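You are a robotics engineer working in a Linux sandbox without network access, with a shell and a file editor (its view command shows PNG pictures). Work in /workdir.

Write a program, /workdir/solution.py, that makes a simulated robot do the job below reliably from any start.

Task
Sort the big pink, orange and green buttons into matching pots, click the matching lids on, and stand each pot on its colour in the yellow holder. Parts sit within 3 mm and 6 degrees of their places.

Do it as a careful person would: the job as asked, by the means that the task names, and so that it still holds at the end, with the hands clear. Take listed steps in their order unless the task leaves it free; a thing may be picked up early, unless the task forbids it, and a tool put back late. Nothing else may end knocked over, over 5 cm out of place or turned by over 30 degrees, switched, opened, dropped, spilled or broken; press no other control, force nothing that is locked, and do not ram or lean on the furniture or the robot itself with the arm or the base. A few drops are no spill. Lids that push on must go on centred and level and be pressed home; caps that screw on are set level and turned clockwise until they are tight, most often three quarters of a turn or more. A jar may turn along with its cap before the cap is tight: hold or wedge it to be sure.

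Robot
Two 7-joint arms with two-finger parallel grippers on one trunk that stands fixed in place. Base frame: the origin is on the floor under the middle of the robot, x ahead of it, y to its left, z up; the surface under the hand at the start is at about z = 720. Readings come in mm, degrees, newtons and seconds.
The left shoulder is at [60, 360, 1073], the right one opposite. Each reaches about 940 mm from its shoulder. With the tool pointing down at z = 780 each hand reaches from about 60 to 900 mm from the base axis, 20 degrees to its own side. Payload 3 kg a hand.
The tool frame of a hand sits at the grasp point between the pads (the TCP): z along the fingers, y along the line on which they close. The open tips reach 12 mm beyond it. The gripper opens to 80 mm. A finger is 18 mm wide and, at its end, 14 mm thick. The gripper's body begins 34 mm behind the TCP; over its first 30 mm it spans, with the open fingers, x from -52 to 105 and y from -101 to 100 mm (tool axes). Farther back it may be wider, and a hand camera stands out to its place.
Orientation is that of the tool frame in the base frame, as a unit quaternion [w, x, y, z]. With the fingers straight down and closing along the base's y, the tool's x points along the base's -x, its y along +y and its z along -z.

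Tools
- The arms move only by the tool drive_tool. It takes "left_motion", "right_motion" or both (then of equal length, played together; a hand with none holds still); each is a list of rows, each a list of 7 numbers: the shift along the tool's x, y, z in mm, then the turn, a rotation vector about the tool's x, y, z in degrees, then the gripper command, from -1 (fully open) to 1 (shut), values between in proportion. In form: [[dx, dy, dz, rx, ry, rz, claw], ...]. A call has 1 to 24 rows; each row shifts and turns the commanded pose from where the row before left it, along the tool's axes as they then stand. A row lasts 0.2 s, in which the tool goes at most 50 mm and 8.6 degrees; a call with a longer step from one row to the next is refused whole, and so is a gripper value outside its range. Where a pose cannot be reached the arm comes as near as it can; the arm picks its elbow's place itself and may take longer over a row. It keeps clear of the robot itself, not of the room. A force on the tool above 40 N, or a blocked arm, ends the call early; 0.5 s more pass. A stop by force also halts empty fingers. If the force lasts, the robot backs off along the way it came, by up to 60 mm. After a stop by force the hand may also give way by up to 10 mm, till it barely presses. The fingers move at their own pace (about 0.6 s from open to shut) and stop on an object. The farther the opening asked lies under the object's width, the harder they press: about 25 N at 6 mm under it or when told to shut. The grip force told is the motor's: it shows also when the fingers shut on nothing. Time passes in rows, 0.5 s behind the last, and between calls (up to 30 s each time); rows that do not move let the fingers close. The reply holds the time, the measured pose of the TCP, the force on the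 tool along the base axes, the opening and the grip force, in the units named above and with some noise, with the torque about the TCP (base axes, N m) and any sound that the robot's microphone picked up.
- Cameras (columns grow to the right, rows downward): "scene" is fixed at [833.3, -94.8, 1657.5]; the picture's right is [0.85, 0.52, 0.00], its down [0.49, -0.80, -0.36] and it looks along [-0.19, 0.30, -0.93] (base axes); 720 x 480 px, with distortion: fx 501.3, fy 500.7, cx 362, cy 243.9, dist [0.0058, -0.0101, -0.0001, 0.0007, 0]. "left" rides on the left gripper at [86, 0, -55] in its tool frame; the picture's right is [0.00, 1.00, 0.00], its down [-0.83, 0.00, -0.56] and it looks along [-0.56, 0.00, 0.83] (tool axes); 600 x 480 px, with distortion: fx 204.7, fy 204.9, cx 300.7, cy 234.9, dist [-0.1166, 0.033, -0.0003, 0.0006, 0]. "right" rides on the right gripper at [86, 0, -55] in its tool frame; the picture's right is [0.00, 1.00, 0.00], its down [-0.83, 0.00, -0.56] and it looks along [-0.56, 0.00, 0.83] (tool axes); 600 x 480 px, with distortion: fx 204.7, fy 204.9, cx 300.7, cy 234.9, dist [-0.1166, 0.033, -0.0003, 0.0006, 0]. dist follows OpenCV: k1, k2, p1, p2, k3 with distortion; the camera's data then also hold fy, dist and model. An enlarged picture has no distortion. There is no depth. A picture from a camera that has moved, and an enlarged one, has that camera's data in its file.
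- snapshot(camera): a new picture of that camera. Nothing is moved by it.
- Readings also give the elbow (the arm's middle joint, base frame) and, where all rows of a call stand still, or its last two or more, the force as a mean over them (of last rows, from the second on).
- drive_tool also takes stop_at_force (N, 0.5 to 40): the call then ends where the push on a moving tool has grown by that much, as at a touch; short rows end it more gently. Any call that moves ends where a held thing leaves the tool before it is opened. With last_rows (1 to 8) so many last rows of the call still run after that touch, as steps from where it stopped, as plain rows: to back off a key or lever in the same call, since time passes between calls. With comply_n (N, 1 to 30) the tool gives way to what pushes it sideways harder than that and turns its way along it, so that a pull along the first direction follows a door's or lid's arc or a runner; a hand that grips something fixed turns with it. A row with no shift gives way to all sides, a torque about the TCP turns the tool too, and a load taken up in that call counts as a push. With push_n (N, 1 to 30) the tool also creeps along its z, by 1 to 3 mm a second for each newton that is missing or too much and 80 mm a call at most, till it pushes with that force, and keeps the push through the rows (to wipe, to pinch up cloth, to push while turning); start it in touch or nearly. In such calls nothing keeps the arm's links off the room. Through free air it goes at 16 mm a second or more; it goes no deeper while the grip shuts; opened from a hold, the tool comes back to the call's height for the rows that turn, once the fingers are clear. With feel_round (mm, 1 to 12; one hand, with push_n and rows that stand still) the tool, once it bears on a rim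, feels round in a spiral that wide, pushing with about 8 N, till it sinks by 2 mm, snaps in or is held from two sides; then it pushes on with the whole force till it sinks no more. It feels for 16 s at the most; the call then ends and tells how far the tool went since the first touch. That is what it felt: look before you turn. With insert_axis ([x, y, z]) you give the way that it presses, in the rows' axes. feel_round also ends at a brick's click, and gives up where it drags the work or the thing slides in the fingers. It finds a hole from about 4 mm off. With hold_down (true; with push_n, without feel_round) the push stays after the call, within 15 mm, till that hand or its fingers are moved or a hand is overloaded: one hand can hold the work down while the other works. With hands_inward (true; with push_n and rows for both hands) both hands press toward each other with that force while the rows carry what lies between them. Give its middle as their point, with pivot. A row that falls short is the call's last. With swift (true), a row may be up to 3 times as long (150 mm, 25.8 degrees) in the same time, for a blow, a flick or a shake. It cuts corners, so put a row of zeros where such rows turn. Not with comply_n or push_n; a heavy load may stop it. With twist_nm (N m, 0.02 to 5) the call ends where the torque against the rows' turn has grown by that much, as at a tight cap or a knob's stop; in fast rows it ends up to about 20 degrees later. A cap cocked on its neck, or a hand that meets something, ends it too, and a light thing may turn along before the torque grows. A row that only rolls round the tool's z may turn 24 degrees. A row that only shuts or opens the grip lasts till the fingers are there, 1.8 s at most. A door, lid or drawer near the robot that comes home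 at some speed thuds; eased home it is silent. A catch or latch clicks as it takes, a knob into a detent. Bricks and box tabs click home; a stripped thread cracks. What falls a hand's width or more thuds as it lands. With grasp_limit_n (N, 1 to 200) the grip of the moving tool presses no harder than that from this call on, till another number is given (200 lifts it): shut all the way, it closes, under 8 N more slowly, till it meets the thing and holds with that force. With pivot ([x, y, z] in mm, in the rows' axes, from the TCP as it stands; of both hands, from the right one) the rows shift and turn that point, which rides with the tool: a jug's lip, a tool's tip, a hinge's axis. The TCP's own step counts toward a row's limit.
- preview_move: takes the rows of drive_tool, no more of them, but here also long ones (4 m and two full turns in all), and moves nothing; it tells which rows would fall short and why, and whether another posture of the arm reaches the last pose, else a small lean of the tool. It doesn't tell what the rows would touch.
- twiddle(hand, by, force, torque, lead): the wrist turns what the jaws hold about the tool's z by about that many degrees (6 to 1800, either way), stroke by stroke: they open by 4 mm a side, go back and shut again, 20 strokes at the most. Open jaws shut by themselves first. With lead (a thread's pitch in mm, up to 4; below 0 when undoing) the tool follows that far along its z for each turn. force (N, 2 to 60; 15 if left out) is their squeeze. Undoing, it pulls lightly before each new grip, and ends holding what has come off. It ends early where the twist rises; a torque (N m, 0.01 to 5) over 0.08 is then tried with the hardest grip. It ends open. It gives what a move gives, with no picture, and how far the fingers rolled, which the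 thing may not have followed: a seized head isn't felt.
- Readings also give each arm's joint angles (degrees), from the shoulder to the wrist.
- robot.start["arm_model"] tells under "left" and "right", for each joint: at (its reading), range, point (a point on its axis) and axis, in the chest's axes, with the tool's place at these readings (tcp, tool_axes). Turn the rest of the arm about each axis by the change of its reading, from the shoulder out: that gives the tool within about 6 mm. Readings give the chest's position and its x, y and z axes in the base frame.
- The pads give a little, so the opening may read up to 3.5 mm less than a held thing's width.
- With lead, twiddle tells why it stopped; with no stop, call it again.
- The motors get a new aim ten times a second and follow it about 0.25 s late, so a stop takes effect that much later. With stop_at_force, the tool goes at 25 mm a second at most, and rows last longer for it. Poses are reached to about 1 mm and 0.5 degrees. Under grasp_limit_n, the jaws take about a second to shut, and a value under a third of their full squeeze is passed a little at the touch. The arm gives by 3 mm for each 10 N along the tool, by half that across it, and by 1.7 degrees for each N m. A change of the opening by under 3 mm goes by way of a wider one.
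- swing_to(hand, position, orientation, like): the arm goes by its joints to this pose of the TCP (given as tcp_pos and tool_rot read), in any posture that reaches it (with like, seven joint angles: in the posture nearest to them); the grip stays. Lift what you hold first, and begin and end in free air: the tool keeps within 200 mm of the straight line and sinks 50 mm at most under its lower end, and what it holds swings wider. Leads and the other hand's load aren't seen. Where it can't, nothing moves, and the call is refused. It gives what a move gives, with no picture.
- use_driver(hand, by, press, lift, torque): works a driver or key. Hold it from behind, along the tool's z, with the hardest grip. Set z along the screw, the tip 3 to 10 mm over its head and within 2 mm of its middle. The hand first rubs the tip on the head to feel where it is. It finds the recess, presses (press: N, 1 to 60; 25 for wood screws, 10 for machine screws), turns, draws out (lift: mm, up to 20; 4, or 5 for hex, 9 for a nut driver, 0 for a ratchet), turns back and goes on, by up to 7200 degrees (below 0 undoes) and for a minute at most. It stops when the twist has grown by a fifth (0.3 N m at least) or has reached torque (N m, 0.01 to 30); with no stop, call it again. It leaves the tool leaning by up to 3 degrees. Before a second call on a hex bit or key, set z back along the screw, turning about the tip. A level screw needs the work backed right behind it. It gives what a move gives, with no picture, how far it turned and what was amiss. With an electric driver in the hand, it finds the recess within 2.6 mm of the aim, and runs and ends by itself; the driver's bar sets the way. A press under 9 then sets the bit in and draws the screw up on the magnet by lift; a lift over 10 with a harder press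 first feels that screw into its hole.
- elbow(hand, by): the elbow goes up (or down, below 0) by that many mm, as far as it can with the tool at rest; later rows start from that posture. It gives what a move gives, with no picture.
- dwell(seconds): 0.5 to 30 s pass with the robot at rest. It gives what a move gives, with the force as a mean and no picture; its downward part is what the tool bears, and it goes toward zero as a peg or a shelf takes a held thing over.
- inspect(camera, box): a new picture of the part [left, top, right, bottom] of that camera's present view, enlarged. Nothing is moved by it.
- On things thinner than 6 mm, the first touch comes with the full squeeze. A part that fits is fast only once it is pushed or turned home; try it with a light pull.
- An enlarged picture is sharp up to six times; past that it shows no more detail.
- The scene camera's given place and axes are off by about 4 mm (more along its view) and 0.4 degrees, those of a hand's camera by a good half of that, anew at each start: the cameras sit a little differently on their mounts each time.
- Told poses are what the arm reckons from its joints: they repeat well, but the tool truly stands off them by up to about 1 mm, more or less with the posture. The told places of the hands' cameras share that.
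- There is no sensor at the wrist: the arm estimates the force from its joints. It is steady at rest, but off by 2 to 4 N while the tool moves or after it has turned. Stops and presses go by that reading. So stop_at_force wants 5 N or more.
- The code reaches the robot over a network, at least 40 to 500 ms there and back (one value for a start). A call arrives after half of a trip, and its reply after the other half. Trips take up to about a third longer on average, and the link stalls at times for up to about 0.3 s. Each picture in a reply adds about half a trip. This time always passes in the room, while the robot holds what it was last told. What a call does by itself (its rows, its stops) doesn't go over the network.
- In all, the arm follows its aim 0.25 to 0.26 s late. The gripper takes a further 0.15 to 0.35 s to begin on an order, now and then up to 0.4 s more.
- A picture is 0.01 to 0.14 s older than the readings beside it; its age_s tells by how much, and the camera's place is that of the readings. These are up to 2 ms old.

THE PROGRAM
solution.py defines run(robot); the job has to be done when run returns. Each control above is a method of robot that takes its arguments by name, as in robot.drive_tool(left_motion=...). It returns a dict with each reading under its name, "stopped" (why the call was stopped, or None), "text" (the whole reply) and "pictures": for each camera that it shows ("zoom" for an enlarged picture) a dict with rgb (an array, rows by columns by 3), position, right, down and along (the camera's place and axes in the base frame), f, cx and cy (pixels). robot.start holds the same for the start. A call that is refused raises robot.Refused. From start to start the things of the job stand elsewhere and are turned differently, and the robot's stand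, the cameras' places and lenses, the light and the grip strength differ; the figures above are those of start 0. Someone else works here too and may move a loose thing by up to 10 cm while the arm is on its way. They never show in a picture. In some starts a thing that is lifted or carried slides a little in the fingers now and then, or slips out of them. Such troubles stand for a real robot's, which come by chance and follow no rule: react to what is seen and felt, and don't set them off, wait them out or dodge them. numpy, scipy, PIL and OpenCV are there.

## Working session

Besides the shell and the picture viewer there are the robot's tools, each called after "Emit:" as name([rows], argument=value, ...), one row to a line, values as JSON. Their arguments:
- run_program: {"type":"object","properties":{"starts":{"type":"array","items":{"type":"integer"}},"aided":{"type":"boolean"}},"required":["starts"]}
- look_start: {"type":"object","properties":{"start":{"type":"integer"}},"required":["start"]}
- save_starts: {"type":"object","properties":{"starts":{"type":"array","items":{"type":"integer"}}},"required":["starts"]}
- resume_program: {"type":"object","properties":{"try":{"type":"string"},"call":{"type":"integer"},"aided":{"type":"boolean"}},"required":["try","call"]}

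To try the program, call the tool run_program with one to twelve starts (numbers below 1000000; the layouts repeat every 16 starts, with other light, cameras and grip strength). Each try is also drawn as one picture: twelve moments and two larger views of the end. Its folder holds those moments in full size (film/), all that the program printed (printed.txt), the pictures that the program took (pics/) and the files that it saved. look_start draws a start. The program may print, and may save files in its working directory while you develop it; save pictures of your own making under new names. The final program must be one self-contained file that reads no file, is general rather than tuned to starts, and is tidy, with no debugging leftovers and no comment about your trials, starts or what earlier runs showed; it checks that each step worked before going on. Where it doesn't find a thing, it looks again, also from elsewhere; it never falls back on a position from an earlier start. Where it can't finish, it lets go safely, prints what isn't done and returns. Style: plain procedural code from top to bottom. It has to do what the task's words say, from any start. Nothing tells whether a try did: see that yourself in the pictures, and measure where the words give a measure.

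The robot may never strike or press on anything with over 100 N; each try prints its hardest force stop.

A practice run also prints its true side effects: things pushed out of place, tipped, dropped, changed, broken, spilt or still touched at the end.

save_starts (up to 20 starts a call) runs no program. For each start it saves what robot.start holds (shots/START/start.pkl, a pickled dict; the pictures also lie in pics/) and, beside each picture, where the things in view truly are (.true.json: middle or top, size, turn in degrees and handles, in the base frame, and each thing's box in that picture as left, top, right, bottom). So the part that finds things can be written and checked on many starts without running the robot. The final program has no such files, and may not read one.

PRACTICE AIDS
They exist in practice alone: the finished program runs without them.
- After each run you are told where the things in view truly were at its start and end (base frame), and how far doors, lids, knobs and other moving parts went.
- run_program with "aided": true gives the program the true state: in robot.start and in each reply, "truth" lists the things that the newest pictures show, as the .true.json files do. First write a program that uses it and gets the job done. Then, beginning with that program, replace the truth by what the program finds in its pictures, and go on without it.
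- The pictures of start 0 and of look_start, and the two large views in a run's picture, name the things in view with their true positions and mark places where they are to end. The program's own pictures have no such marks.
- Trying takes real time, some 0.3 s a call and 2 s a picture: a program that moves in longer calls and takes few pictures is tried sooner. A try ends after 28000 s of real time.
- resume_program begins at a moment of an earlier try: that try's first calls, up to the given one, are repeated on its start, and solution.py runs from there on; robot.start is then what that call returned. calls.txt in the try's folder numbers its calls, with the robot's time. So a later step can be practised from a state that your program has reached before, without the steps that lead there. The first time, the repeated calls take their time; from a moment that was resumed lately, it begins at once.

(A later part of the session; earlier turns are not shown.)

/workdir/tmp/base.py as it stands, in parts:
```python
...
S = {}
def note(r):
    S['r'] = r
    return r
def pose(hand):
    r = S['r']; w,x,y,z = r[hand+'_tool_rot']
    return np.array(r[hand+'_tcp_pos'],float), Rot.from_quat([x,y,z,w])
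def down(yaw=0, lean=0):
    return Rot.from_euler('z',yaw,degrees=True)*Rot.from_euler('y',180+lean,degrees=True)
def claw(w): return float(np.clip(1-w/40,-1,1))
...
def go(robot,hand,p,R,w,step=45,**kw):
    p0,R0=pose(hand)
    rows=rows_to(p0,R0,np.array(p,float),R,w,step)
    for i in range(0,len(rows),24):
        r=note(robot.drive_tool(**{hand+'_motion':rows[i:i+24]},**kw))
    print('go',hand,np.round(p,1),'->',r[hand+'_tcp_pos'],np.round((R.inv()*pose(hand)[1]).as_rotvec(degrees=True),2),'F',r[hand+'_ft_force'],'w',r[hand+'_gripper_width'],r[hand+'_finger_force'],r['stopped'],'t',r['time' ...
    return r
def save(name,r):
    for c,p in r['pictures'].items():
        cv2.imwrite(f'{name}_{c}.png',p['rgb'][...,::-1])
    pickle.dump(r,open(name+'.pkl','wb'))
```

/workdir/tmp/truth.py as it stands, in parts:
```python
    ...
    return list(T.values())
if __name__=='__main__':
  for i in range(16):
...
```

Emit:
run_program(starts=[0], aided=true)

```text
start 0: the program ran to its end; ended at 12 s after 16 calls; force stops 0; side effects: none; picture: runs/002_start0/film.png
truly, at the start (base frame, mm): pot holder middle [791.0, 124.0, 730.0], turned -93.0 degrees; coat button middle [759.0, 279.0, 724.0], turned 105.0 degrees; coat button middle [653.0, 297.0, 728.0], turned 65.0 degrees; coat button middle [595.0, 233.0, 728.0], turned 64.0 degrees; coat button middle [736.0, 400.0, 724.0], turned -87.0 degrees; coat button middle [674.0, 411.0, 724.0], turned -82.0 degrees; coat button middle [773.0, -63.0, 724.0], turned 133.0 degrees; coat button middle [581.0, 352.0, 724.0], turned -3.0 degrees; coat button middle [825.0, 290.0, 724.0], turned 163.0 degrees; coat button middle [795.0, 390.0, 724.0], turned -132.0 degrees; button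 pot middle [701.0, 35.0, 735.0], turned -73.0 degrees; button pot middle [715.0, -126.0, 735.0], turned 83.0 degrees; button pot middle [709.0, -55.0, 735.0], turned -93.0 degrees; pot lid middle [601.0, -138.0, 725.0], turned -82.0 degrees; pot lid middle [579.0, -45.0, 725.0], turned -88.0 degrees; pot lid middle [582.0, 40.0, 725.0], turned -54.0 degrees
truly, at the end (base frame, mm): pot holder middle [791.0, 124.0, 730.0], turned -93.0 degrees; coat button middle [759.0, 279.0, 724.0], turned 105.0 degrees; coat button middle [653.0, 297.0, 728.0], turned 65.0 degrees; coat button middle [595.0, 233.0, 728.0], turned 64.0 degrees; coat button middle [736.0, 400.0, 724.0], turned -87.0 degrees; coat button middle [674.0, 411.0, 724.0], turned -82.0 degrees; coat button middle [773.0, -63.0, 724.0], turned 133.0 degrees; coat button middle [581.0, 352.0, 724.0], turned -3.0 degrees; coat button middle [825.0, 290.0, 724.0], turned 163.0 degrees; coat button middle [795.0, 390.0, 724.0], turned -132.0 degrees; button pot middle [701.0, 35.0, 735.0], turned -73.0 degrees; button pot middle [715.0, -126.0, 735.0], turned 83.0 degrees; button pot middle [709.0, -55.0, 735.0], turned -93.0 degrees; pot lid middle [601.0, -138.0, 725.0], turned -82.0 degrees; pot lid middle [579.0, -45.0, 725.0], turned -88.0 degrees; pot lid middle [582.0, 40.0, 725.0], turned -54.0 degrees
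4.00 times; it has an f, cx and cy of its own
{'position': array([ 833.3,  -94.8, 1657.5]), 'right': array([0.8531, 0.5217, 0.    ]), 'down': array([ 0.4876, -0.7973, -0.3558]), 'along': array([-0.1856,  0.3035, -0.9346]), 'f': 2004.8, 'cx': 588.0, 'cy': -223.7, 'age_s': 0.058} (482, 720, 3)
go right [701  35 830] -> [700.1, 35.8, 830.6] [ 0.23  0.23 -0.  ] F [0.7, -0.2, 1.9] w 39.9 0.0 None t 2.6 []
time: 2.6
left_tcp_pos: [421.6, 306.4, 1005.0]
left_tool_rot: [0.0, 0.0, 1.0, 0.0]
left_ft_force: [0.2, 0.4, -1.1]
left_ft_torque: [0.01, 0.16, 0.01]
left_gripper_width: 79.9
left_finger_force: 0.1
left_joint angles: [4.6, -27.3, 3.9, 156.6, 2.3, 50.7, 6.6]
left_elbow: [-12.1, 360.0, 1391.9]
right_tcp_pos: [700.1, 35.8, 830.6]
right_tool_rot: [-0.002, 0.0, 1.0, -0.002]
right_ft_force: [0.7, -0.2, 1.9]
right_ft_torque: [0.01, -0.01, -0.05]
right_gripper_width: 39.9
right_finger_force: 0.0
right_joint angles: [28.8, 54.2, 4.2, 71.0, -4.1, 55.2, 33.7]
right_elbow: [324.0, -208.2, 1191.0]
right joints allow a turn about the tool's z of: [100.0, -260.0]
chest position: [-0.3, -0.2, 1072.9]
chest axes: [[1.0, 0.0, 0.0002], [0.0, 1.0, 0.0], [-0.0002, 0.0, 1.0]]
taken
{'position': array([615.1,  35.3, 885. ]), 'right': array([ 1.5e-03,  1.0e+00, -6.0e-04]), 'down': array([ 0.8286, -0.0009,  0.5598]), 'along': array([ 0.5598, -0.0013, -0.8286]), 'f': 573.7, 'cx': 302.6, 'cy': 101.9, 'age_s': 0.024} (479, 600, 3)
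go right [701  35 780] -> [701.9, 34.9, 780.3] [-0.23 -0.34  0.11] F [0.7, -0.1, 1.4] w 60.1 0.0 None t 4.5 []
go right [791 124 790] -> [737.6, 71.0, 783.5] [-0.23 -0.23  0.11] F [-0.1, 0.2, 1.3] w 60.1 0.0 None t 7.1 []
go right [582  40 790] -> [581.3, 39.3, 790.6] [-0.    0.   -0.34] F [-0.7, 0.6, -0.4] w 60.1 0.1 None t 10.1 []
go right [582  40 760] -> [582.7, 40.1, 761.2] [0.   0.   0.11] F [1.4, 0.0, 1.6] w 60.1 0.1 None t 11.1 []
```

```bash
cd /workdir/runs/002_start0; ls . pics film; cat calls.txt; python3 -c "
import cv2,numpy as np,glob
def f(n):
    g=glob.glob('**/'+n,recursive=True)[0]; im=cv2.imread(g); o=np.zeros((484,720,3),np.uint8); o[:im.shape[0],:im.shape[1]]=im[:484]; return o
cv2.imwrite('/workdir/tmp/a.png',np.vstack([np.hstack([f('z1_zoom.png'),f('z2_zoom.png')]),np.hstack([f('b_right.png'),f('c_zoom.png')])]))
cv2.imwrite('/workdir/tmp/b.png',np.vstack([np.hstack([f('d_right.png'),f('e_zoom.png')]),np.hstack([f('g_zoom.png'),f('h_zoom.png')])]))
"
```

```text
.:
a.pkl
b.pkl
b_right.png
c.pkl
c_zoom.png
calls.txt
d.pkl
d_right.png
e.pkl
e_zoom.png
f.pkl
f_right.png
film
film.png
g.pkl
g_zoom.png
h.pkl
h_zoom.png
i.pkl
i_scene.png
j.pkl
j_left.png
pics
printed.txt
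solution.py
z1.pkl
z1_zoom.png
z2.pkl
z2_zoom.png

film:
00_0s.png
01_0s.png
02_5s.png
03_5s.png
04_5s.png
05_10s.png
06_10s.png
07_12s.png
08_12s.png
09_12s.png
10_12s.png
11_12s.png

pics:
000_left.json
000_left.png
000_right.json
000_right.png
000_scene.json
000_scene.png
001_zoom.json
001_zoom.png
002_zoom.json
002_zoom.png
004_right.json
004_right.png
005_zoom.json
005_zoom.png
007_right.json
007_right.png
008_zoom.json
008_zoom.png
011_right.json
011_right.png
012_zoom.json
012_zoom.png
016_zoom.json
016_zoom.png
017_scene.json
017_scene.png
018_left.json
018_left.png
1 0.2 s inspect
2 0.5 s inspect
3 2.6 s drive_tool
4 2.8 s snapshot
5 3.2 s inspect
6 4.5 s drive_tool
7 4.7 s snapshot
8 5.1 s inspect
9 7.1 s drive_tool
10 7.3 s snapshot
11 7.7 s inspect
12 10.1 s drive_tool
13 11.1 s drive_tool
14 11.3 s inspect
15 11.6 s snapshot
16 12.0 s snapshot
```

View /workdir/tmp/a.png

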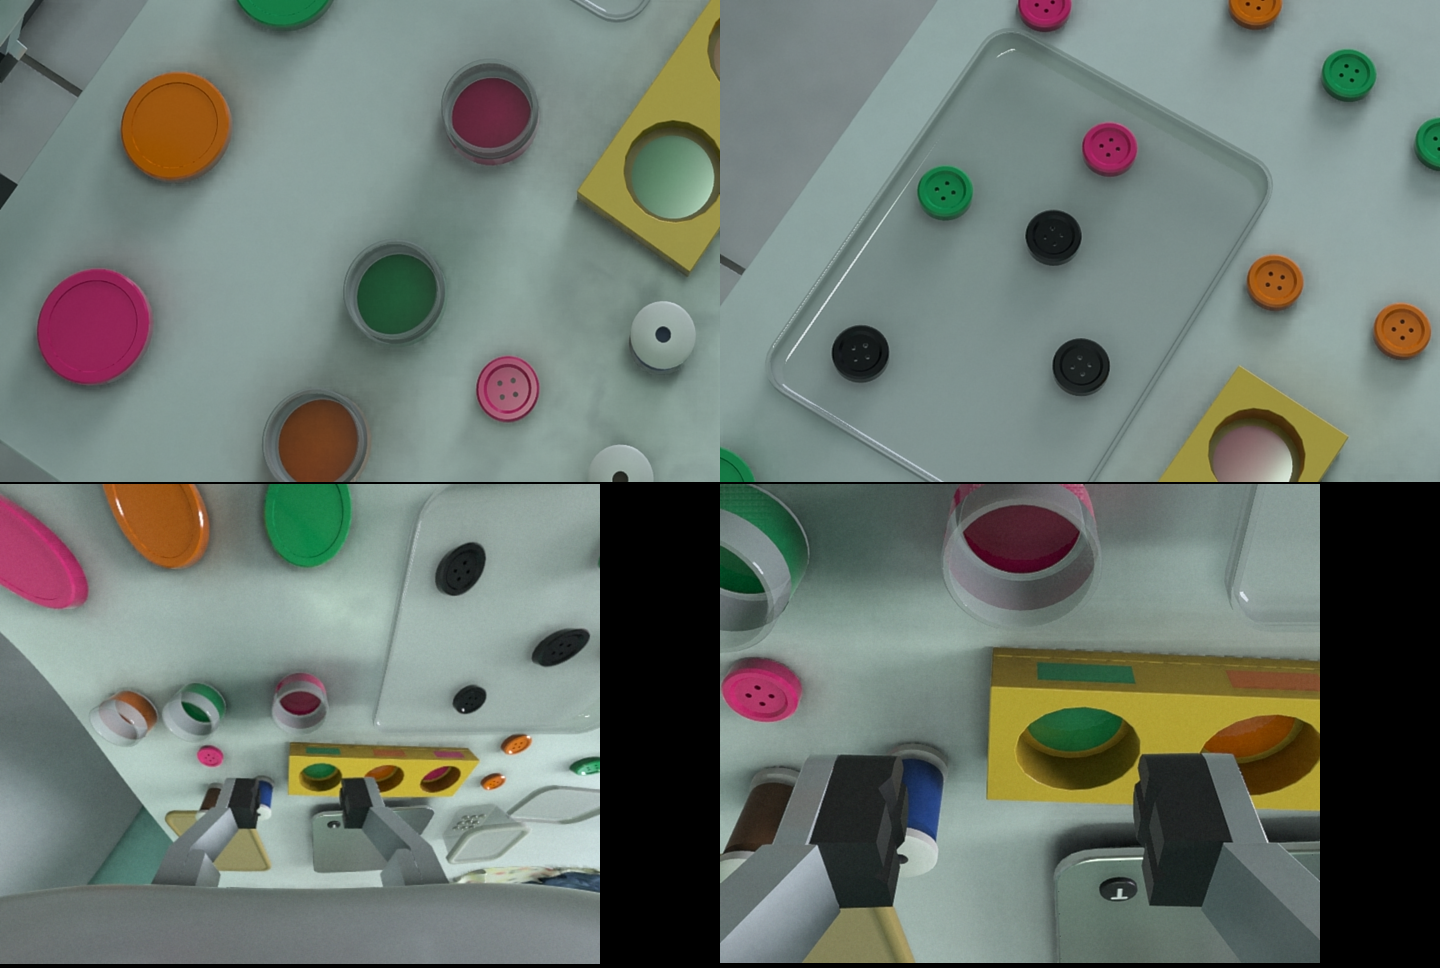

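View /workdir/tmp/b.png

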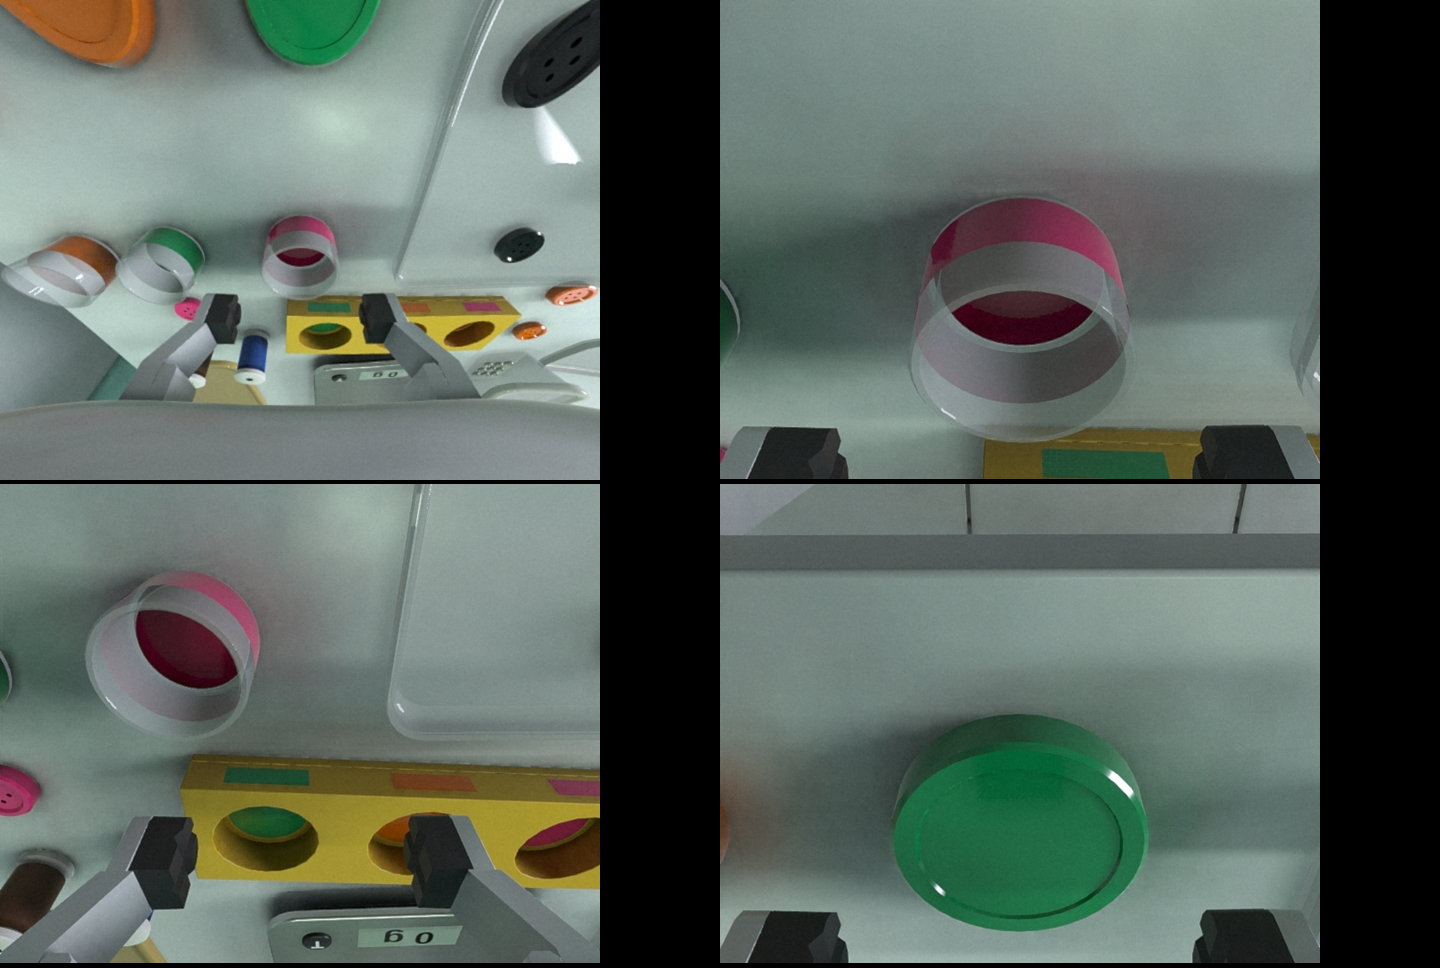

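```bash
cd /workdir; sed -i 's/180+lean/180-lean/' tmp/base.py; cat tmp/base.py > solution.py; cat >> solution.py <<'E'
def run(robot):
    note(robot.start)
    go(robot,'right',[600,-100,900],down(0),40)
    for i in range(2):
        r=note(robot.dwell(seconds=1)); print(r['right_tcp_pos'],r['right_tool_rot'])
    for d in [(0,0,0),(0,0,0),(1,0,0),(1,0,0),(-1,0,0),(-1,0,0),(0,1,0),(0,-1,0),(20,0,0),(-20,0,0),(0,0,0),(0,0,20),(0,0,-20),(0,40,0),(0,-40,0),(0,0,0)]:
        r=note(robot.drive_tool(right_motion=[[*d,0,0,0,0]])); print(d,r['right_tcp_pos'],r['right_tool_rot'],r['right_ft_force'])
    go(robot,'left',[600,150,880],down(-90,50),80)
    r=robot.snapshot(camera='left'); save('a',r)
    r=robot.inspect(camera='left',box=[190,150,410,350]); save('b',r)
    r=robot.inspect(camera='left',box=[260,230,340,294]); save('c',r)
    go(robot,'right',[600,-100,900],down(90),40)
    r=robot.inspect(camera='left',box=[190,200,410,400]); save('d',r)
    go(robot,'right',[600,50,840],down(90),40)
    r=robot.inspect(camera='left',box=[240,180,360,300]); save('e',r)
    go(robot,'right',[600,20,840],down(55),60)
    r=robot.inspect(camera='left',box=[240,180,360,300]); save('f',r)
E
cat > tmp/mont.py <<'E'
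import cv2,numpy as np,sys
def mont(files,out,cols=3,w=600,h=480):
    ims=[]
    for f in files:
        im=cv2.imread(f) if isinstance(f,str) else f
        s=min(w/im.shape[1],h/im.shape[0]); im=cv2.resize(im,None,fx=s,fy=s,interpolation=cv2.INTER_AREA)[:h,:w]
        o=np.zeros((h,w,3),np.uint8); o[:im.shape[0],:im.shape[1]]=im
        if isinstance(f,str): cv2.putText(o,f.split('/')[-1][:-4],(4,16),0,0.5,(0,0,255),1)
        ims.append(o)
    while len(ims)%cols: ims.append(np.zeros((h,w,3),np.uint8))
    cv2.imwrite(out,np.vstack([np.hstack(ims[i:i+cols]) for i in range(0,len(ims),cols)]))
if __name__=='__main__':
    c=int(sys.argv[1]); w=int(sys.argv[2]); mont(sys.argv[3:],'/workdir/tmp/a.png',c,w,w*4//5)
E
```

```text
(no output)
```

Emit:
run_program(starts=[0], aided=true)

```text
start 0: the program ran to its end; ended at 32 s after 29 calls; force stops 0; side effects: none; picture: runs/003_start0/film.png
truly, at the start (base frame, mm): pot holder middle [791.0, 124.0, 730.0], turned -93.0 degrees; coat button middle [759.0, 279.0, 724.0], turned 105.0 degrees; coat button middle [653.0, 297.0, 728.0], turned 65.0 degrees; coat button middle [595.0, 233.0, 728.0], turned 64.0 degrees; coat button middle [736.0, 400.0, 724.0], turned -87.0 degrees; coat button middle [674.0, 411.0, 724.0], turned -82.0 degrees; coat button middle [773.0, -63.0, 724.0], turned 133.0 degrees; coat button middle [581.0, 352.0, 724.0], turned -3.0 degrees; coat button middle [825.0, 290.0, 724.0], turned 163.0 degrees; coat button middle [795.0, 390.0, 724.0], turned -132.0 degrees; button pot middle [701.0, 35.0, 735.0], turned -73.0 degrees; button pot middle [715.0, -126.0, 735.0], turned 83.0 degrees; button pot middle [709.0, -55.0, 735.0], turned -93.0 degrees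; pot lid middle [601.0, -138.0, 725.0], turned -82.0 degrees; pot lid middle [579.0, -45.0, 725.0], turned -88.0 degrees; pot lid middle [582.0, 40.0, 725.0], turned -54.0 degrees
truly, at the end (base frame, mm): pot holder middle [791.0, 124.0, 730.0], turned -93.0 degrees; coat button middle [759.0, 279.0, 724.0], turned 105.0 degrees; coat button middle [653.0, 297.0, 728.0], turned 65.0 degrees; coat button middle [595.0, 233.0, 728.0], turned 64.0 degrees; coat button middle [736.0, 400.0, 724.0], turned -87.0 degrees; coat button middle [674.0, 411.0, 724.0], turned -82.0 degrees; coat button middle [773.0, -63.0, 724.0], turned 133.0 degrees; coat button middle [825.0, 290.0, 724.0], turned 163.0 degrees; coat button middle [795.0, 390.0, 724.0], turned -132.0 degrees; button pot middle [701.0, 35.0, 735.0], turned -73.0 degrees; button pot middle [715.0, -126.0, 735.0], turned 83.0 degrees; button pot middle [709.0, -55.0, 735.0], turned -93.0 degrees; pot lid middle [601.0, -138.0, 725.0], turned -82.0 degrees; pot lid middle [579.0, -45.0, 725.0], turned -88.0 degrees; pot lid middle [582.0, 40.0, 725.0], turned -54.0 degrees; coat button middle [606.0, 139.0, 728.0], turned -47.0 degrees
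go right [ 600 -100  900] -> [599.6, -99.7, 899.9] [0.   0.11 0.11] F [0.8, 0.9, -0.2] w 39.9 0.0 None t 1.6 []
[599.7, -99.7, 900.1] [-0.001, 0.001, 1.0, 0.0]
[599.7, -99.7, 900.1] [-0.001, 0.001, 1.0, 0.0]
(0, 0, 0) [599.7, -99.7, 900.1] [-0.001, 0.001, 1.0, 0.0] [1.0, 1.1, -0.5]
(0, 0, 0) [599.7, -99.7, 900.1] [-0.001, 0.001, 1.0, 0.0] [1.0, 1.1, -0.6]
(1, 0, 0) [598.7, -100.4, 900.2] [-0.001, 0.001, 1.0, 0.0] [1.1, 1.3, -0.1]
(1, 0, 0) [597.7, -99.8, 900.2] [-0.001, 0.001, 1.0, 0.0] [0.8, 1.5, 0.1]
(-1, 0, 0) [599.0, -100.3, 900.1] [-0.001, 0.001, 1.0, 0.0] [0.1, 1.7, 0.3]
(-1, 0, 0) [599.8, -99.9, 900.2] [-0.001, 0.001, 1.0, 0.0] [-0.2, 1.2, 0.3]
(0, 1, 0) [600.3, -98.4, 900.1] [-0.001, 0.001, 1.0, 0.0] [0.0, 0.3, 0.5]
(0, -1, 0) [599.6, -100.0, 900.1] [-0.001, 0.001, 1.0, 0.0] [0.4, 0.6, 1.0]
(20, 0, 0) [580.6, -100.9, 899.8] [0.0, 0.001, 1.0, 0.0] [1.5, -1.2, 1.1]
(-20, 0, 0) [599.6, -99.6, 899.9] [-0.002, 0.001, 1.0, -0.001] [-1.8, -0.4, 0.4]
(0, 0, 0) [599.6, -99.8, 900.0] [-0.001, 0.001, 1.0, 0.0] [-1.6, -0.5, 0.5]
(0, 0, 20) [600.0, -99.5, 880.1] [-0.001, 0.001, 1.0, 0.0] [-0.9, -0.8, 1.9]
(0, 0, -20) [599.3, -99.9, 899.1] [-0.001, 0.001, 1.0, -0.001] [1.1, 0.7, -0.3]
(0, 40, 0) [599.3, -59.7, 899.7] [-0.001, 0.001, 1.0, -0.001] [0.9, 0.6, 0.9]
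(0, -40, 0) [599.7, -99.4, 900.2] [-0.001, -0.001, 1.0, 0.001] [1.2, 1.6, 0.4]
(0, 0, 0) [599.6, -99.9, 899.8] [-0.001, 0.001, 1.0, 0.0] [0.9, 1.0, 0.8]
go left [600 150 880] -> [600.3, 149.4, 880.8] [0.14 0.06 0.11] F [-0.8, -2.5, -2.5] w 79.9 0.1 None t 23.3 []
go right [ 600 -100  900] -> [600.7, -100.6, 900.0] [ 0.08  0.24 -0.32] F [-0.2, 2.8, 2.1] w 39.9 0.0 None t 27.5 []
go right [600  50 840] -> [600.2, 50.2, 840.3] [ 0.   -0.16  0.16] F [-0.3, 1.6, 2.8] w 39.9 0.1 None t 29.3 []
go right [600  20 840] -> [599.8, 20.2, 840.0] [-0.05 -0.15 -0.03] F [-0.3, 2.2, 1.4] w 60.1 0.0 None t 31.6 []
```

```bash
cd /workdir/runs/003_start0; python3 ../../tmp/mont.py 3 600 a_left.png [b-f]_zoom.png
```

```text
(no output)
```

View /workdir/tmp/a.png

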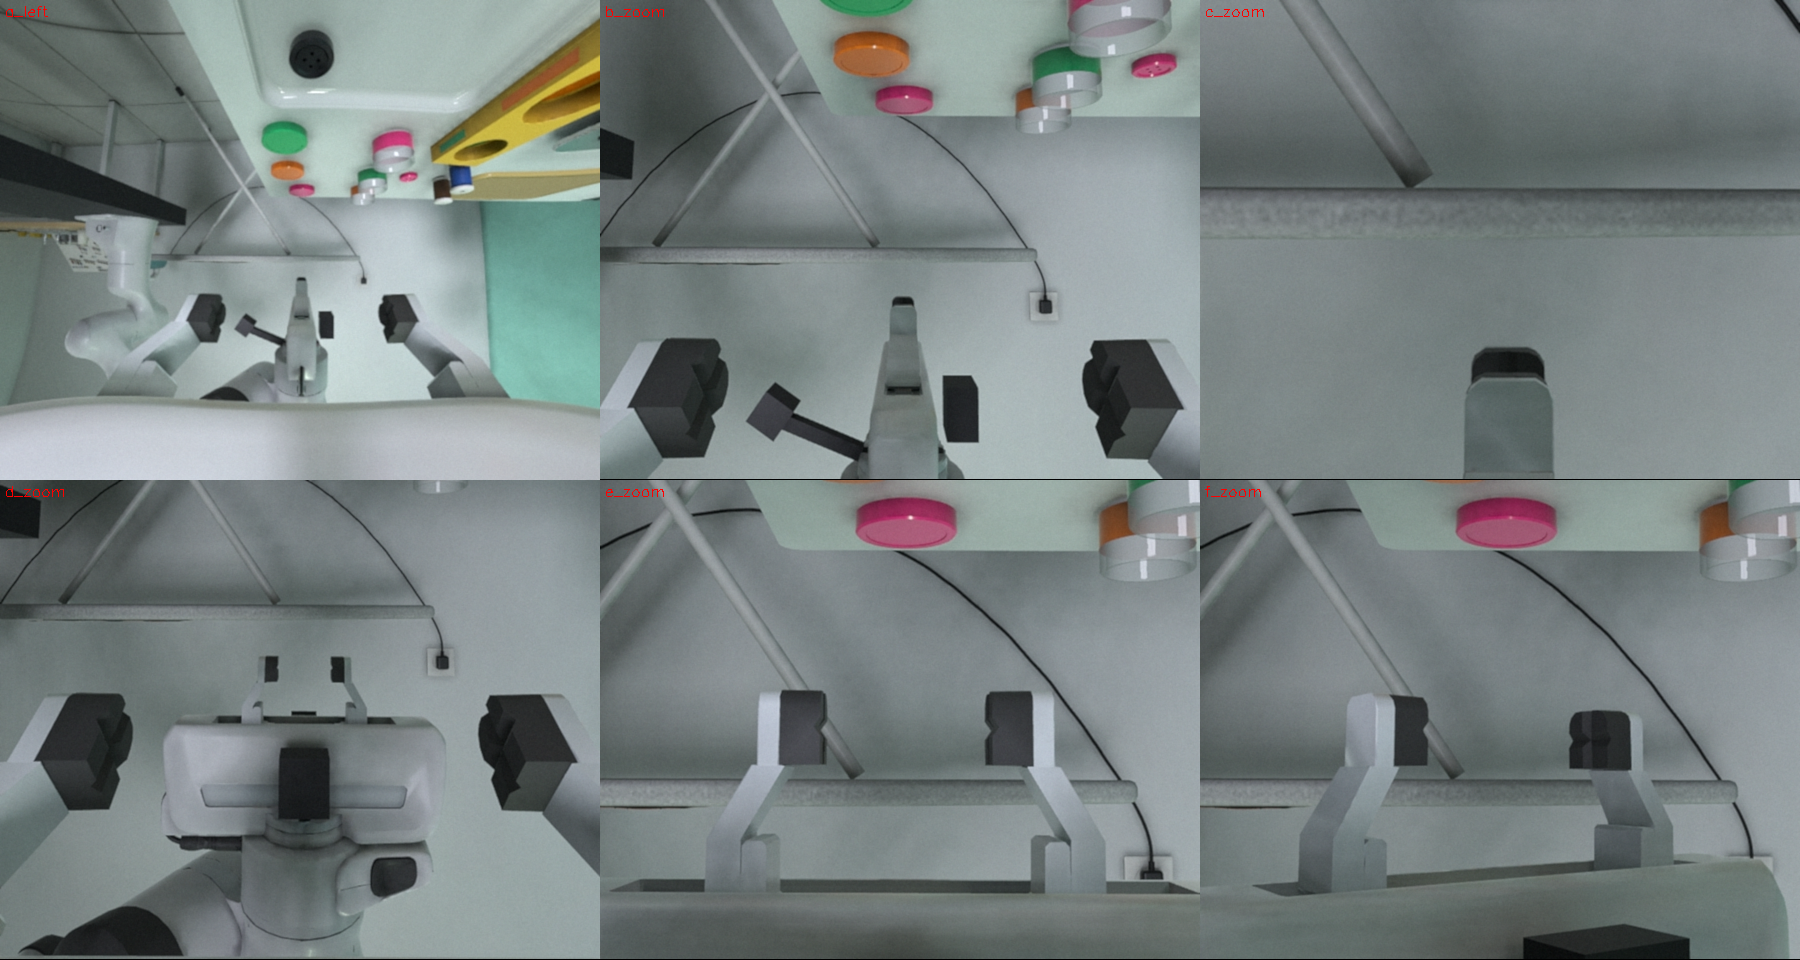

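```bash
cd /workdir; cat > tmp/geo.py <<'E'
import pickle,numpy as np
from scipy.spatial.transform import Rotation as Rot
def load(f): 
    r=pickle.load(open(f,'rb')); return r,list(r['pictures'].values())[0]
def ray(p,u,v): return p['along']+p['right']*(u-p['cx'])/p['f']+p['down']*(v-p['cy'])/p['f']
def hit(p,u,v,ax,val):
    d=ray(p,u,v); return p['position']+d*(val-p['position'][ax])/d[ax]
E
python3 - <<'E'
import sys; sys.path.insert(0,'tmp')
from geo import *
r,p=load('runs/003_start0/b.pkl'); print([k for k in r])
for n,(u,v),y in [('tip',(303,297),-73),('cam low',(176,383),-88),('cam far',(147,421),-88),('cam in',(200,402),-88),('box low in',(343,377),-85),('box low out',(377,384),-85),('box low out far',(371,376),-115),('box top',(378,442),-85),('body low far',(287,341),-195),('body low far',(318,341),-195),('body low near',(285,395),-5),('body low near',(322,395),-5),('body top',(266,445),-50),('body top',(337,445),-50)]:
    q=hit(p,u,v,1,y); print(n,np.round([-(q[0]-599.6),899.8-q[2]],1))
r,p=load('runs/003_start0/e.pkl')
for n,(u,v),y in [('pad tip in',(226,212),55),('pad tip out',(159,212),55),('pad top in',(226,284),59),('pad top out',(157,285),59),('flare',(107,360),60),('inner',(178,358),60),('body',(107,412),62),('pad tip in',(386,212),55)]:
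    q=hit(p,u,v,1,y); print(n,np.round([(q[0]-600.2),840.3-q[2]],1))
E
cd runs/003_start0; python3 -c "
import cv2
im=cv2.imread('b_zoom.png')[280:480,120:420]; cv2.imwrite('/workdir/tmp/a.png',cv2.resize(im,None,fx=3,fy=3,interpolation=cv2.INTER_CUBIC))"
```

```text
['stopped', 'text', '2.25 times; it has an f, cx and cy of its own', 'truth', 'pictures']
tip [-1.7 16.6]
cam low [ 87.2 -44.6]
cam far [106.5 -70.2]
cam in [ 70.  -57.4]
box low in [-29.8 -39.4]
box low out [-53.4 -44.1]
box low out far [-53.7 -46.7]
box top [-53.6 -82.6]
body low far [ 12.7 -36.6]
body low far [-16.3 -36.5]
body low near [  7.8 -27.2]
body low near [-11.7 -27.1]
body top [ 20.8 -70.5]
body top [-22.8 -70.4]
pad tip in [-18.1  11.5]
pad tip out [-34.3  11.5]
pad top in [-17.5  -5.9]
pad top out [-33.7  -6.1]
flare [-44.6 -23.4]
inner [-28.3 -22.9]
body [-43.8 -34.9]
pad tip in [20.5 11.6]
```

```bash
cd /workdir; python3 - <<'E'
import sys; sys.path.insert(0,'tmp')
from geo import *
r,p=load('runs/002_start0/e.pkl'); print(p['position'])
# pot at 701,35
for n,v,x in [('foot near',195,679),('band low',199,679),('band top near',241,679),('rim near',283,679),('rim near in',291,681),('rim far',442,723),('band top far',403,723),('band low far',352,723)]:
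    print(n,hit(p,300,v,0,x).round(1))
print('rim',hit(p,300,283,2,751).round(1),hit(p,300,442,2,751).round(1),hit(p,190,365,2,751).round(1),hit(p,413,365,2,751).round(1))
print('floor far',hit(p,300,345,2,722.5).round(1))
r,p=load('runs/002_start0/h.pkl'); print(p['position'])
for (u,v),z in [((300,231),720),((300,258),729),((300,447),729.5),((173,355),729),((428,355),729)]: print('lid',hit(p,u,v,2,z).round(1))
r,p=load('runs/002_start0/g.pkl'); print(p['position'])
for (u,v),z in [((213,355),741),((319,355),741),((266,323),741),((266,386),741),((183,296),741),((200,391),741),((192,272),720),((266,356),723),((266,361),723),((225,285),726),((309,285),726),((225,298),736)]: print('holder',hit(p,u,v,2,z).round(1))
r,p=load('runs/002_start0/z1.pkl')
for (u,v),z in [((624,170),741),((720,170),741),((672,121),741),((672,221),741),((631,177),723),((714,177),723),((452,112),723),((531,112),723),((441,108),751),((538,108),751),((631,335),760),((696,335),760),((663,335),760)]: print('scene',hit(p,u,v,2,z).round(1))
r,p=load('runs/002_start0/d.pkl')
import cv2
K=np.array([[p['f'],0,p['cx']],[0,p['fy'],p['cy']],[0,0,1]])
q=cv2.undistortPoints(np.array([[[251.,378.]]]),K,p['dist'],P=K)[0,0]
for z in (750,755,760,765): print('spool',hit(p,*q,2,z).round(1))
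E
```

```text
[616.6  34.7 833.7]
foot near [679.   34.5 719.6]
band low [679.   34.5 721.4]
band top near [679.   34.5 738.2]
rim near [679.   34.5 751.7]
rim near in [681.   34.5 751.4]
rim far [723.   34.3 751.3]
band top far [723.   34.3 740.3]
band low far [723.   34.3 723.3]
rim [679.5  34.5 751. ] [723.4  34.3 751. ] [699.7  12.8 751. ] [699.9  56.7 751. ]
floor far [721.3  34.3 722.5]
[497.7  40.2 814.3]
lid [556.2  39.6 720. ]
lid [556.2  39.6 729. ]
lid [607.5  39.4 729.5]
lid [579.6  14.2 729. ]
lid [579.7  65.  729. ]
[652.6  71.  838.2]
holder [786.8  31.3 741. ]
holder [787.1  78.6 741. ]
holder [765.8  56.2 741. ]
holder [811.1  53.5 741. ]
holder [750.2  25.  741. ]
holder [815.2  20.8 741. ]
holder [756.3  22.  720. ]
holder [812.7  51.9 723. ]
holder [817.   51.7 723. ]
holder [758.6  37.5 726. ]
holder [758.7  74.2 726. ]
holder [756.4  39.6 736. ]
scene [765.3  47.8 741. ]
scene [802.6  70.6 741. ]
scene [772.5  78.5 741. ]
scene [795.6  39.5 741. ]
scene [768.4  49.5 723. ]
scene [801.2  69.6 723. ]
scene [681.2  31.7 723. ]
scene [712.8  51.  723. ]
scene [680.5  26.9 751. ]
scene [718.1  49.9 751. ]
scene [806.  -14.5 760. ]
scene [8.3e+02 2.0e-01 7.6e+02]
scene [817.8  -7.3 760. ]
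spool [859.9 -18.9 750. ]
spool [845.4 -15.7 755. ]
spool [830.8 -12.5 760. ]
spool [816.3  -9.3 765. ]
```

```bash
cd /workdir; cat >> tmp/base.py <<'E'
def show(r,hand):
    keep=[l for l in r['text'].split('\n') if not (l.startswith(('chest','left' if hand=='right' else 'right')) or 'joint' in l or 'elbow' in l)]
    print('   ',' | '.join(keep).replace(hand+'_',''))
    return note(r)
def near(r,p,d=40):
    for t in r.get('truth',[]):
        if np.hypot(t['centre'][0]-p[0],t['centre'][1]-p[1])<d: print('      T',t['name'],t['centre'],t['tilt'],t['foot_top_z'],{k:v for k,v in t.items() if k not in('name','centre','tilt','foot_top_z','size','yaw','box')})
def rows(robot,hand,rs,**kw):
    return show(robot.drive_tool(**{hand+'_motion':rs},**kw),hand)
def grip(robot,hand,w): return rows(robot,hand,[[0,0,0,0,0,0,claw(w)]])
N=[0]
def zoom(robot,hand,name,box=[190,170,410,346],d=40):
    r=robot.inspect(camera=hand,box=box); r['state']={k:v for k,v in S['r'].items() if k!='pictures'}; save(f'p{N[0]:02d}{name}',r); N[0]+=1; near(r,pose(hand)[0],d); return r
E
cat tmp/base.py > solution.py; cat >> solution.py <<'E'
def run(robot):
    note(robot.start)
    pot=(701,35)
    for hand,b,z,yaw in [('right',(773,-63),720,0),('left',(653,297),724,0),('left',(581,352),720,-90)]:
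        R=down(yaw)
        go(robot,hand,[*b,800],R,42); zoom(robot,hand,'button')
        go(robot,hand,[*b,z+24],R,42)
        show(go(robot,hand,[*b,z+8],R,42,step=4,stop_at_force=5),hand)
        go(robot,hand,[*b,z+13.5],R,42)
        grip(robot,hand,0)
        go(robot,hand,[*b,800],R,0)
        R=down(0)
        go(robot,hand,[*pot,810],R,0); zoom(robot,hand,'held')
        go(robot,hand,[*pot,766],R,0)
        grip(robot,hand,42)
        go(robot,hand,[pot[0]+30,pot[1],850],R,42); zoom(robot,hand,'in',[230,110,370,222])
        if hand=='right': go(robot,hand,[550,-300,850],R,42)
    go(robot,hand,[550,350,850],R,42)
    hand='right'; b=(601,-138)
    go(robot,hand,[*b,800],R,66); zoom(robot,hand,'lid')
    go(robot,hand,[*b,734.5],R,66)
    grip(robot,hand,0)
    go(robot,hand,[*b,800],R,0)
    go(robot,hand,[*pot,815],R,0); zoom(robot,hand,'heldlid')
    go(robot,hand,[*pot,772],R,0);go(robot,hand,[*pot,769],R,0); zoom(robot,hand,'heldlid')
    rows(robot,hand,[[0,0,0,0,0,0,1]]*6,push_n=6); zoom(robot,hand,'push')
    rows(robot,hand,[[0,0,0,0,0,0,1]]*6,push_n=12); zoom(robot,hand,'push')
    rows(robot,hand,[[0,0,0,0,0,0,1]]*6,push_n=20); zoom(robot,hand,'push')
    rows(robot,hand,[[0,0,0,0,0,0,1]]*6,push_n=30); zoom(robot,hand,'push')
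    rows(robot,hand,[[0,0,-20,0,0,0,1]]*2); zoom(robot,hand,'lift')
E
```

```text
(no output)
```

Emit:
run_program(starts=[0], aided=true)

```text
start 0: the program ran to its end; ended at 74 s after 61 calls; force stops 1, the hardest at 40 N; side effects: bp pink lid is still touched; picture: runs/004_start0/film.png
truly, at the start (base frame, mm): pot holder middle [791.0, 124.0, 730.0], turned -93.0 degrees; coat button middle [759.0, 279.0, 724.0], turned 105.0 degrees; coat button middle [653.0, 297.0, 728.0], turned 65.0 degrees; coat button middle [595.0, 233.0, 728.0], turned 64.0 degrees; coat button middle [736.0, 400.0, 724.0], turned -87.0 degrees; coat button middle [674.0, 411.0, 724.0], turned -82.0 degrees; coat button middle [773.0, -63.0, 724.0], turned 133.0 degrees; coat button middle [581.0, 352.0, 724.0], turned -3.0 degrees; coat button middle [825.0, 290.0, 724.0], turned 163.0 degrees; coat button middle [795.0, 390.0, 724.0], turned -132.0 degrees; button pot middle [701.0, 35.0, 735.0], turned -73.0 degrees; button pot middle [715.0, -126.0, 735.0], turned 83.0 degrees; button pot middle [709.0, -55.0, 735.0], turned -93.0 degrees; pot lid middle [601.0, -138.0, 725.0], turned -82.0 degrees; pot lid middle [579.0, -45.0, 725.0], turned -88.0 degrees; pot lid middle [582.0, 40.0, 725.0], turned -54.0 degrees
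truly, at the end (base frame, mm): pot holder middle [791.0, 124.0, 730.0], turned -93.0 degrees; coat button middle [759.0, 279.0, 724.0], turned 105.0 degrees; coat button middle [623.0, 270.0, 728.0], turned 66.0 degrees; coat button middle [595.0, 211.0, 728.0], turned 64.0 degrees; coat button middle [736.0, 400.0, 724.0], turned -87.0 degrees; coat button middle [674.0, 411.0, 724.0], turned -82.0 degrees; coat button middle [698.0, 38.0, 748.0], turned 134.0 degrees; coat button middle [702.0, 31.0, 756.0], turned 92.0 degrees; coat button middle [825.0, 290.0, 724.0], turned 163.0 degrees; coat button middle [795.0, 390.0, 724.0], turned -132.0 degrees; button pot middle [700.0, 34.0, 756.0], turned -72.0 degrees; button pot middle [715.0, -126.0, 735.0], turned 83.0 degrees; button pot middle [709.0, -55.0, 735.0], turned -93.0 degrees; pot lid middle [700.0, 34.0, 770.0], turned -80.0 degrees; pot lid middle [579.0, -45.0, 725.0], turned -88.0 degrees; pot lid middle [582.0, 40.0, 725.0], turned -54.0 degrees
 tcp_pos: [701.8, 34.9, 761.9] | tool_rot: [-0.001, 0.002, 1.0, -0.004] | ft_force: [-1.3, -0.8, 1.4] | mean force: [-1.3, -1.05, 1.51] | ft_torque: [-0.04, -0.2, 0.03] | gripper_width: 48.8 | finger_force: 24.9 | stops so far: 1, the hardest at 40 N
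      T coat button [699.0, 38.0, 728.0] 0 [724.0, 731.0] {}
      T coat button [703.0, 31.0, 735.0] 0 [731.0, 739.0] {}
      T button pot [701.0, 35.0, 735.0] 0 [720.0, 751.0] {}
      T pot lid [701.0, 35.0, 752.0] 1 [746.0, 757.0] {}
    time: 67.0 | tcp_pos: [703.3, 36.0, 759.3] | tool_rot: [0.002, 0.002, 1.0, -0.003] | ft_force: [-2.8, -1.3, 11.0] | mean force: [-2.56, -1.15, 9.12] | ft_torque: [-0.07, -0.15, 0.09] | gripper_width: 48.8 | finger_force: 25.0 | heard: snap | stops so far: 1, the hardest at 40 N
      T coat button [700.0, 39.0, 727.0] 0 [724.0, 731.0] {}
      T coat button [704.0, 32.0, 735.0] 0 [731.0, 739.0] {}
      T button pot [703.0, 36.0, 735.0] 0 [719.0, 751.0] {}
      T pot lid [703.0, 36.0, 749.0] 1 [744.0, 754.0] {}
    time: 69.3 | tcp_pos: [704.2, 36.5, 758.8] | tool_rot: [0.004, 0.002, 1.0, -0.002] | ft_force: [-3.9, -1.7, 20.0] | mean force: [-4.2, -1.73, 18.65] | ft_torque: [-0.11, -0.29, 0.07] | gripper_width: 48.8 | finger_force: 24.5 | stops so far: 1, the hardest at 40 N
      T coat button [701.0, 40.0, 727.0] 0 [724.0, 731.0] {}
      T coat button [705.0, 33.0, 735.0] 0 [731.0, 739.0] {}
      T button pot [704.0, 37.0, 735.0] 0 [720.0, 751.0] {}
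      T pot lid [704.0, 37.0, 749.0] 0 [744.0, 754.0] {}
    time: 71.6 | tcp_pos: [705.7, 37.0, 756.6] | tool_rot: [0.005, 0.002, 1.0, -0.001] | ft_force: [-3.8, -2.3, 28.6] | mean force: [-4.92, -2.61, 27.12] | ft_torque: [0.0, -0.16, 0.02] | gripper_width: 48.8 | finger_force: 24.8 | stops so far: 1, the hardest at 40 N
      T coat button [703.0, 41.0, 727.0] 0 [723.0, 731.0] {}
      T coat button [706.0, 34.0, 735.0] 0 [731.0, 739.0] {}
      T button pot [705.0, 37.0, 735.0] 0 [719.0, 751.0] {}
      T pot lid [705.0, 37.0, 749.0] 0 [744.0, 754.0] {}
    time: 73.2 | tcp_pos: [700.9, 34.6, 777.4] | tool_rot: [0.002, 0.003, 1.0, -0.003] | ft_force: [-0.9, 0.9, -0.3] | ft_torque: [-0.08, -0.12, -0.06] | gripper_width: 48.8 | finger_force: 25.2 | stops so far: 1, the hardest at 40 N
      T coat button [698.0, 38.0, 748.0] 0 [744.0, 752.0] {}
      T coat button [702.0, 31.0, 756.0] 0 [752.0, 760.0] {}
      T button pot [700.0, 34.0, 756.0] 0 [740.0, 772.0] {}
      T pot lid [700.0, 34.0, 770.0] 0 [765.0, 775.0] {}
```

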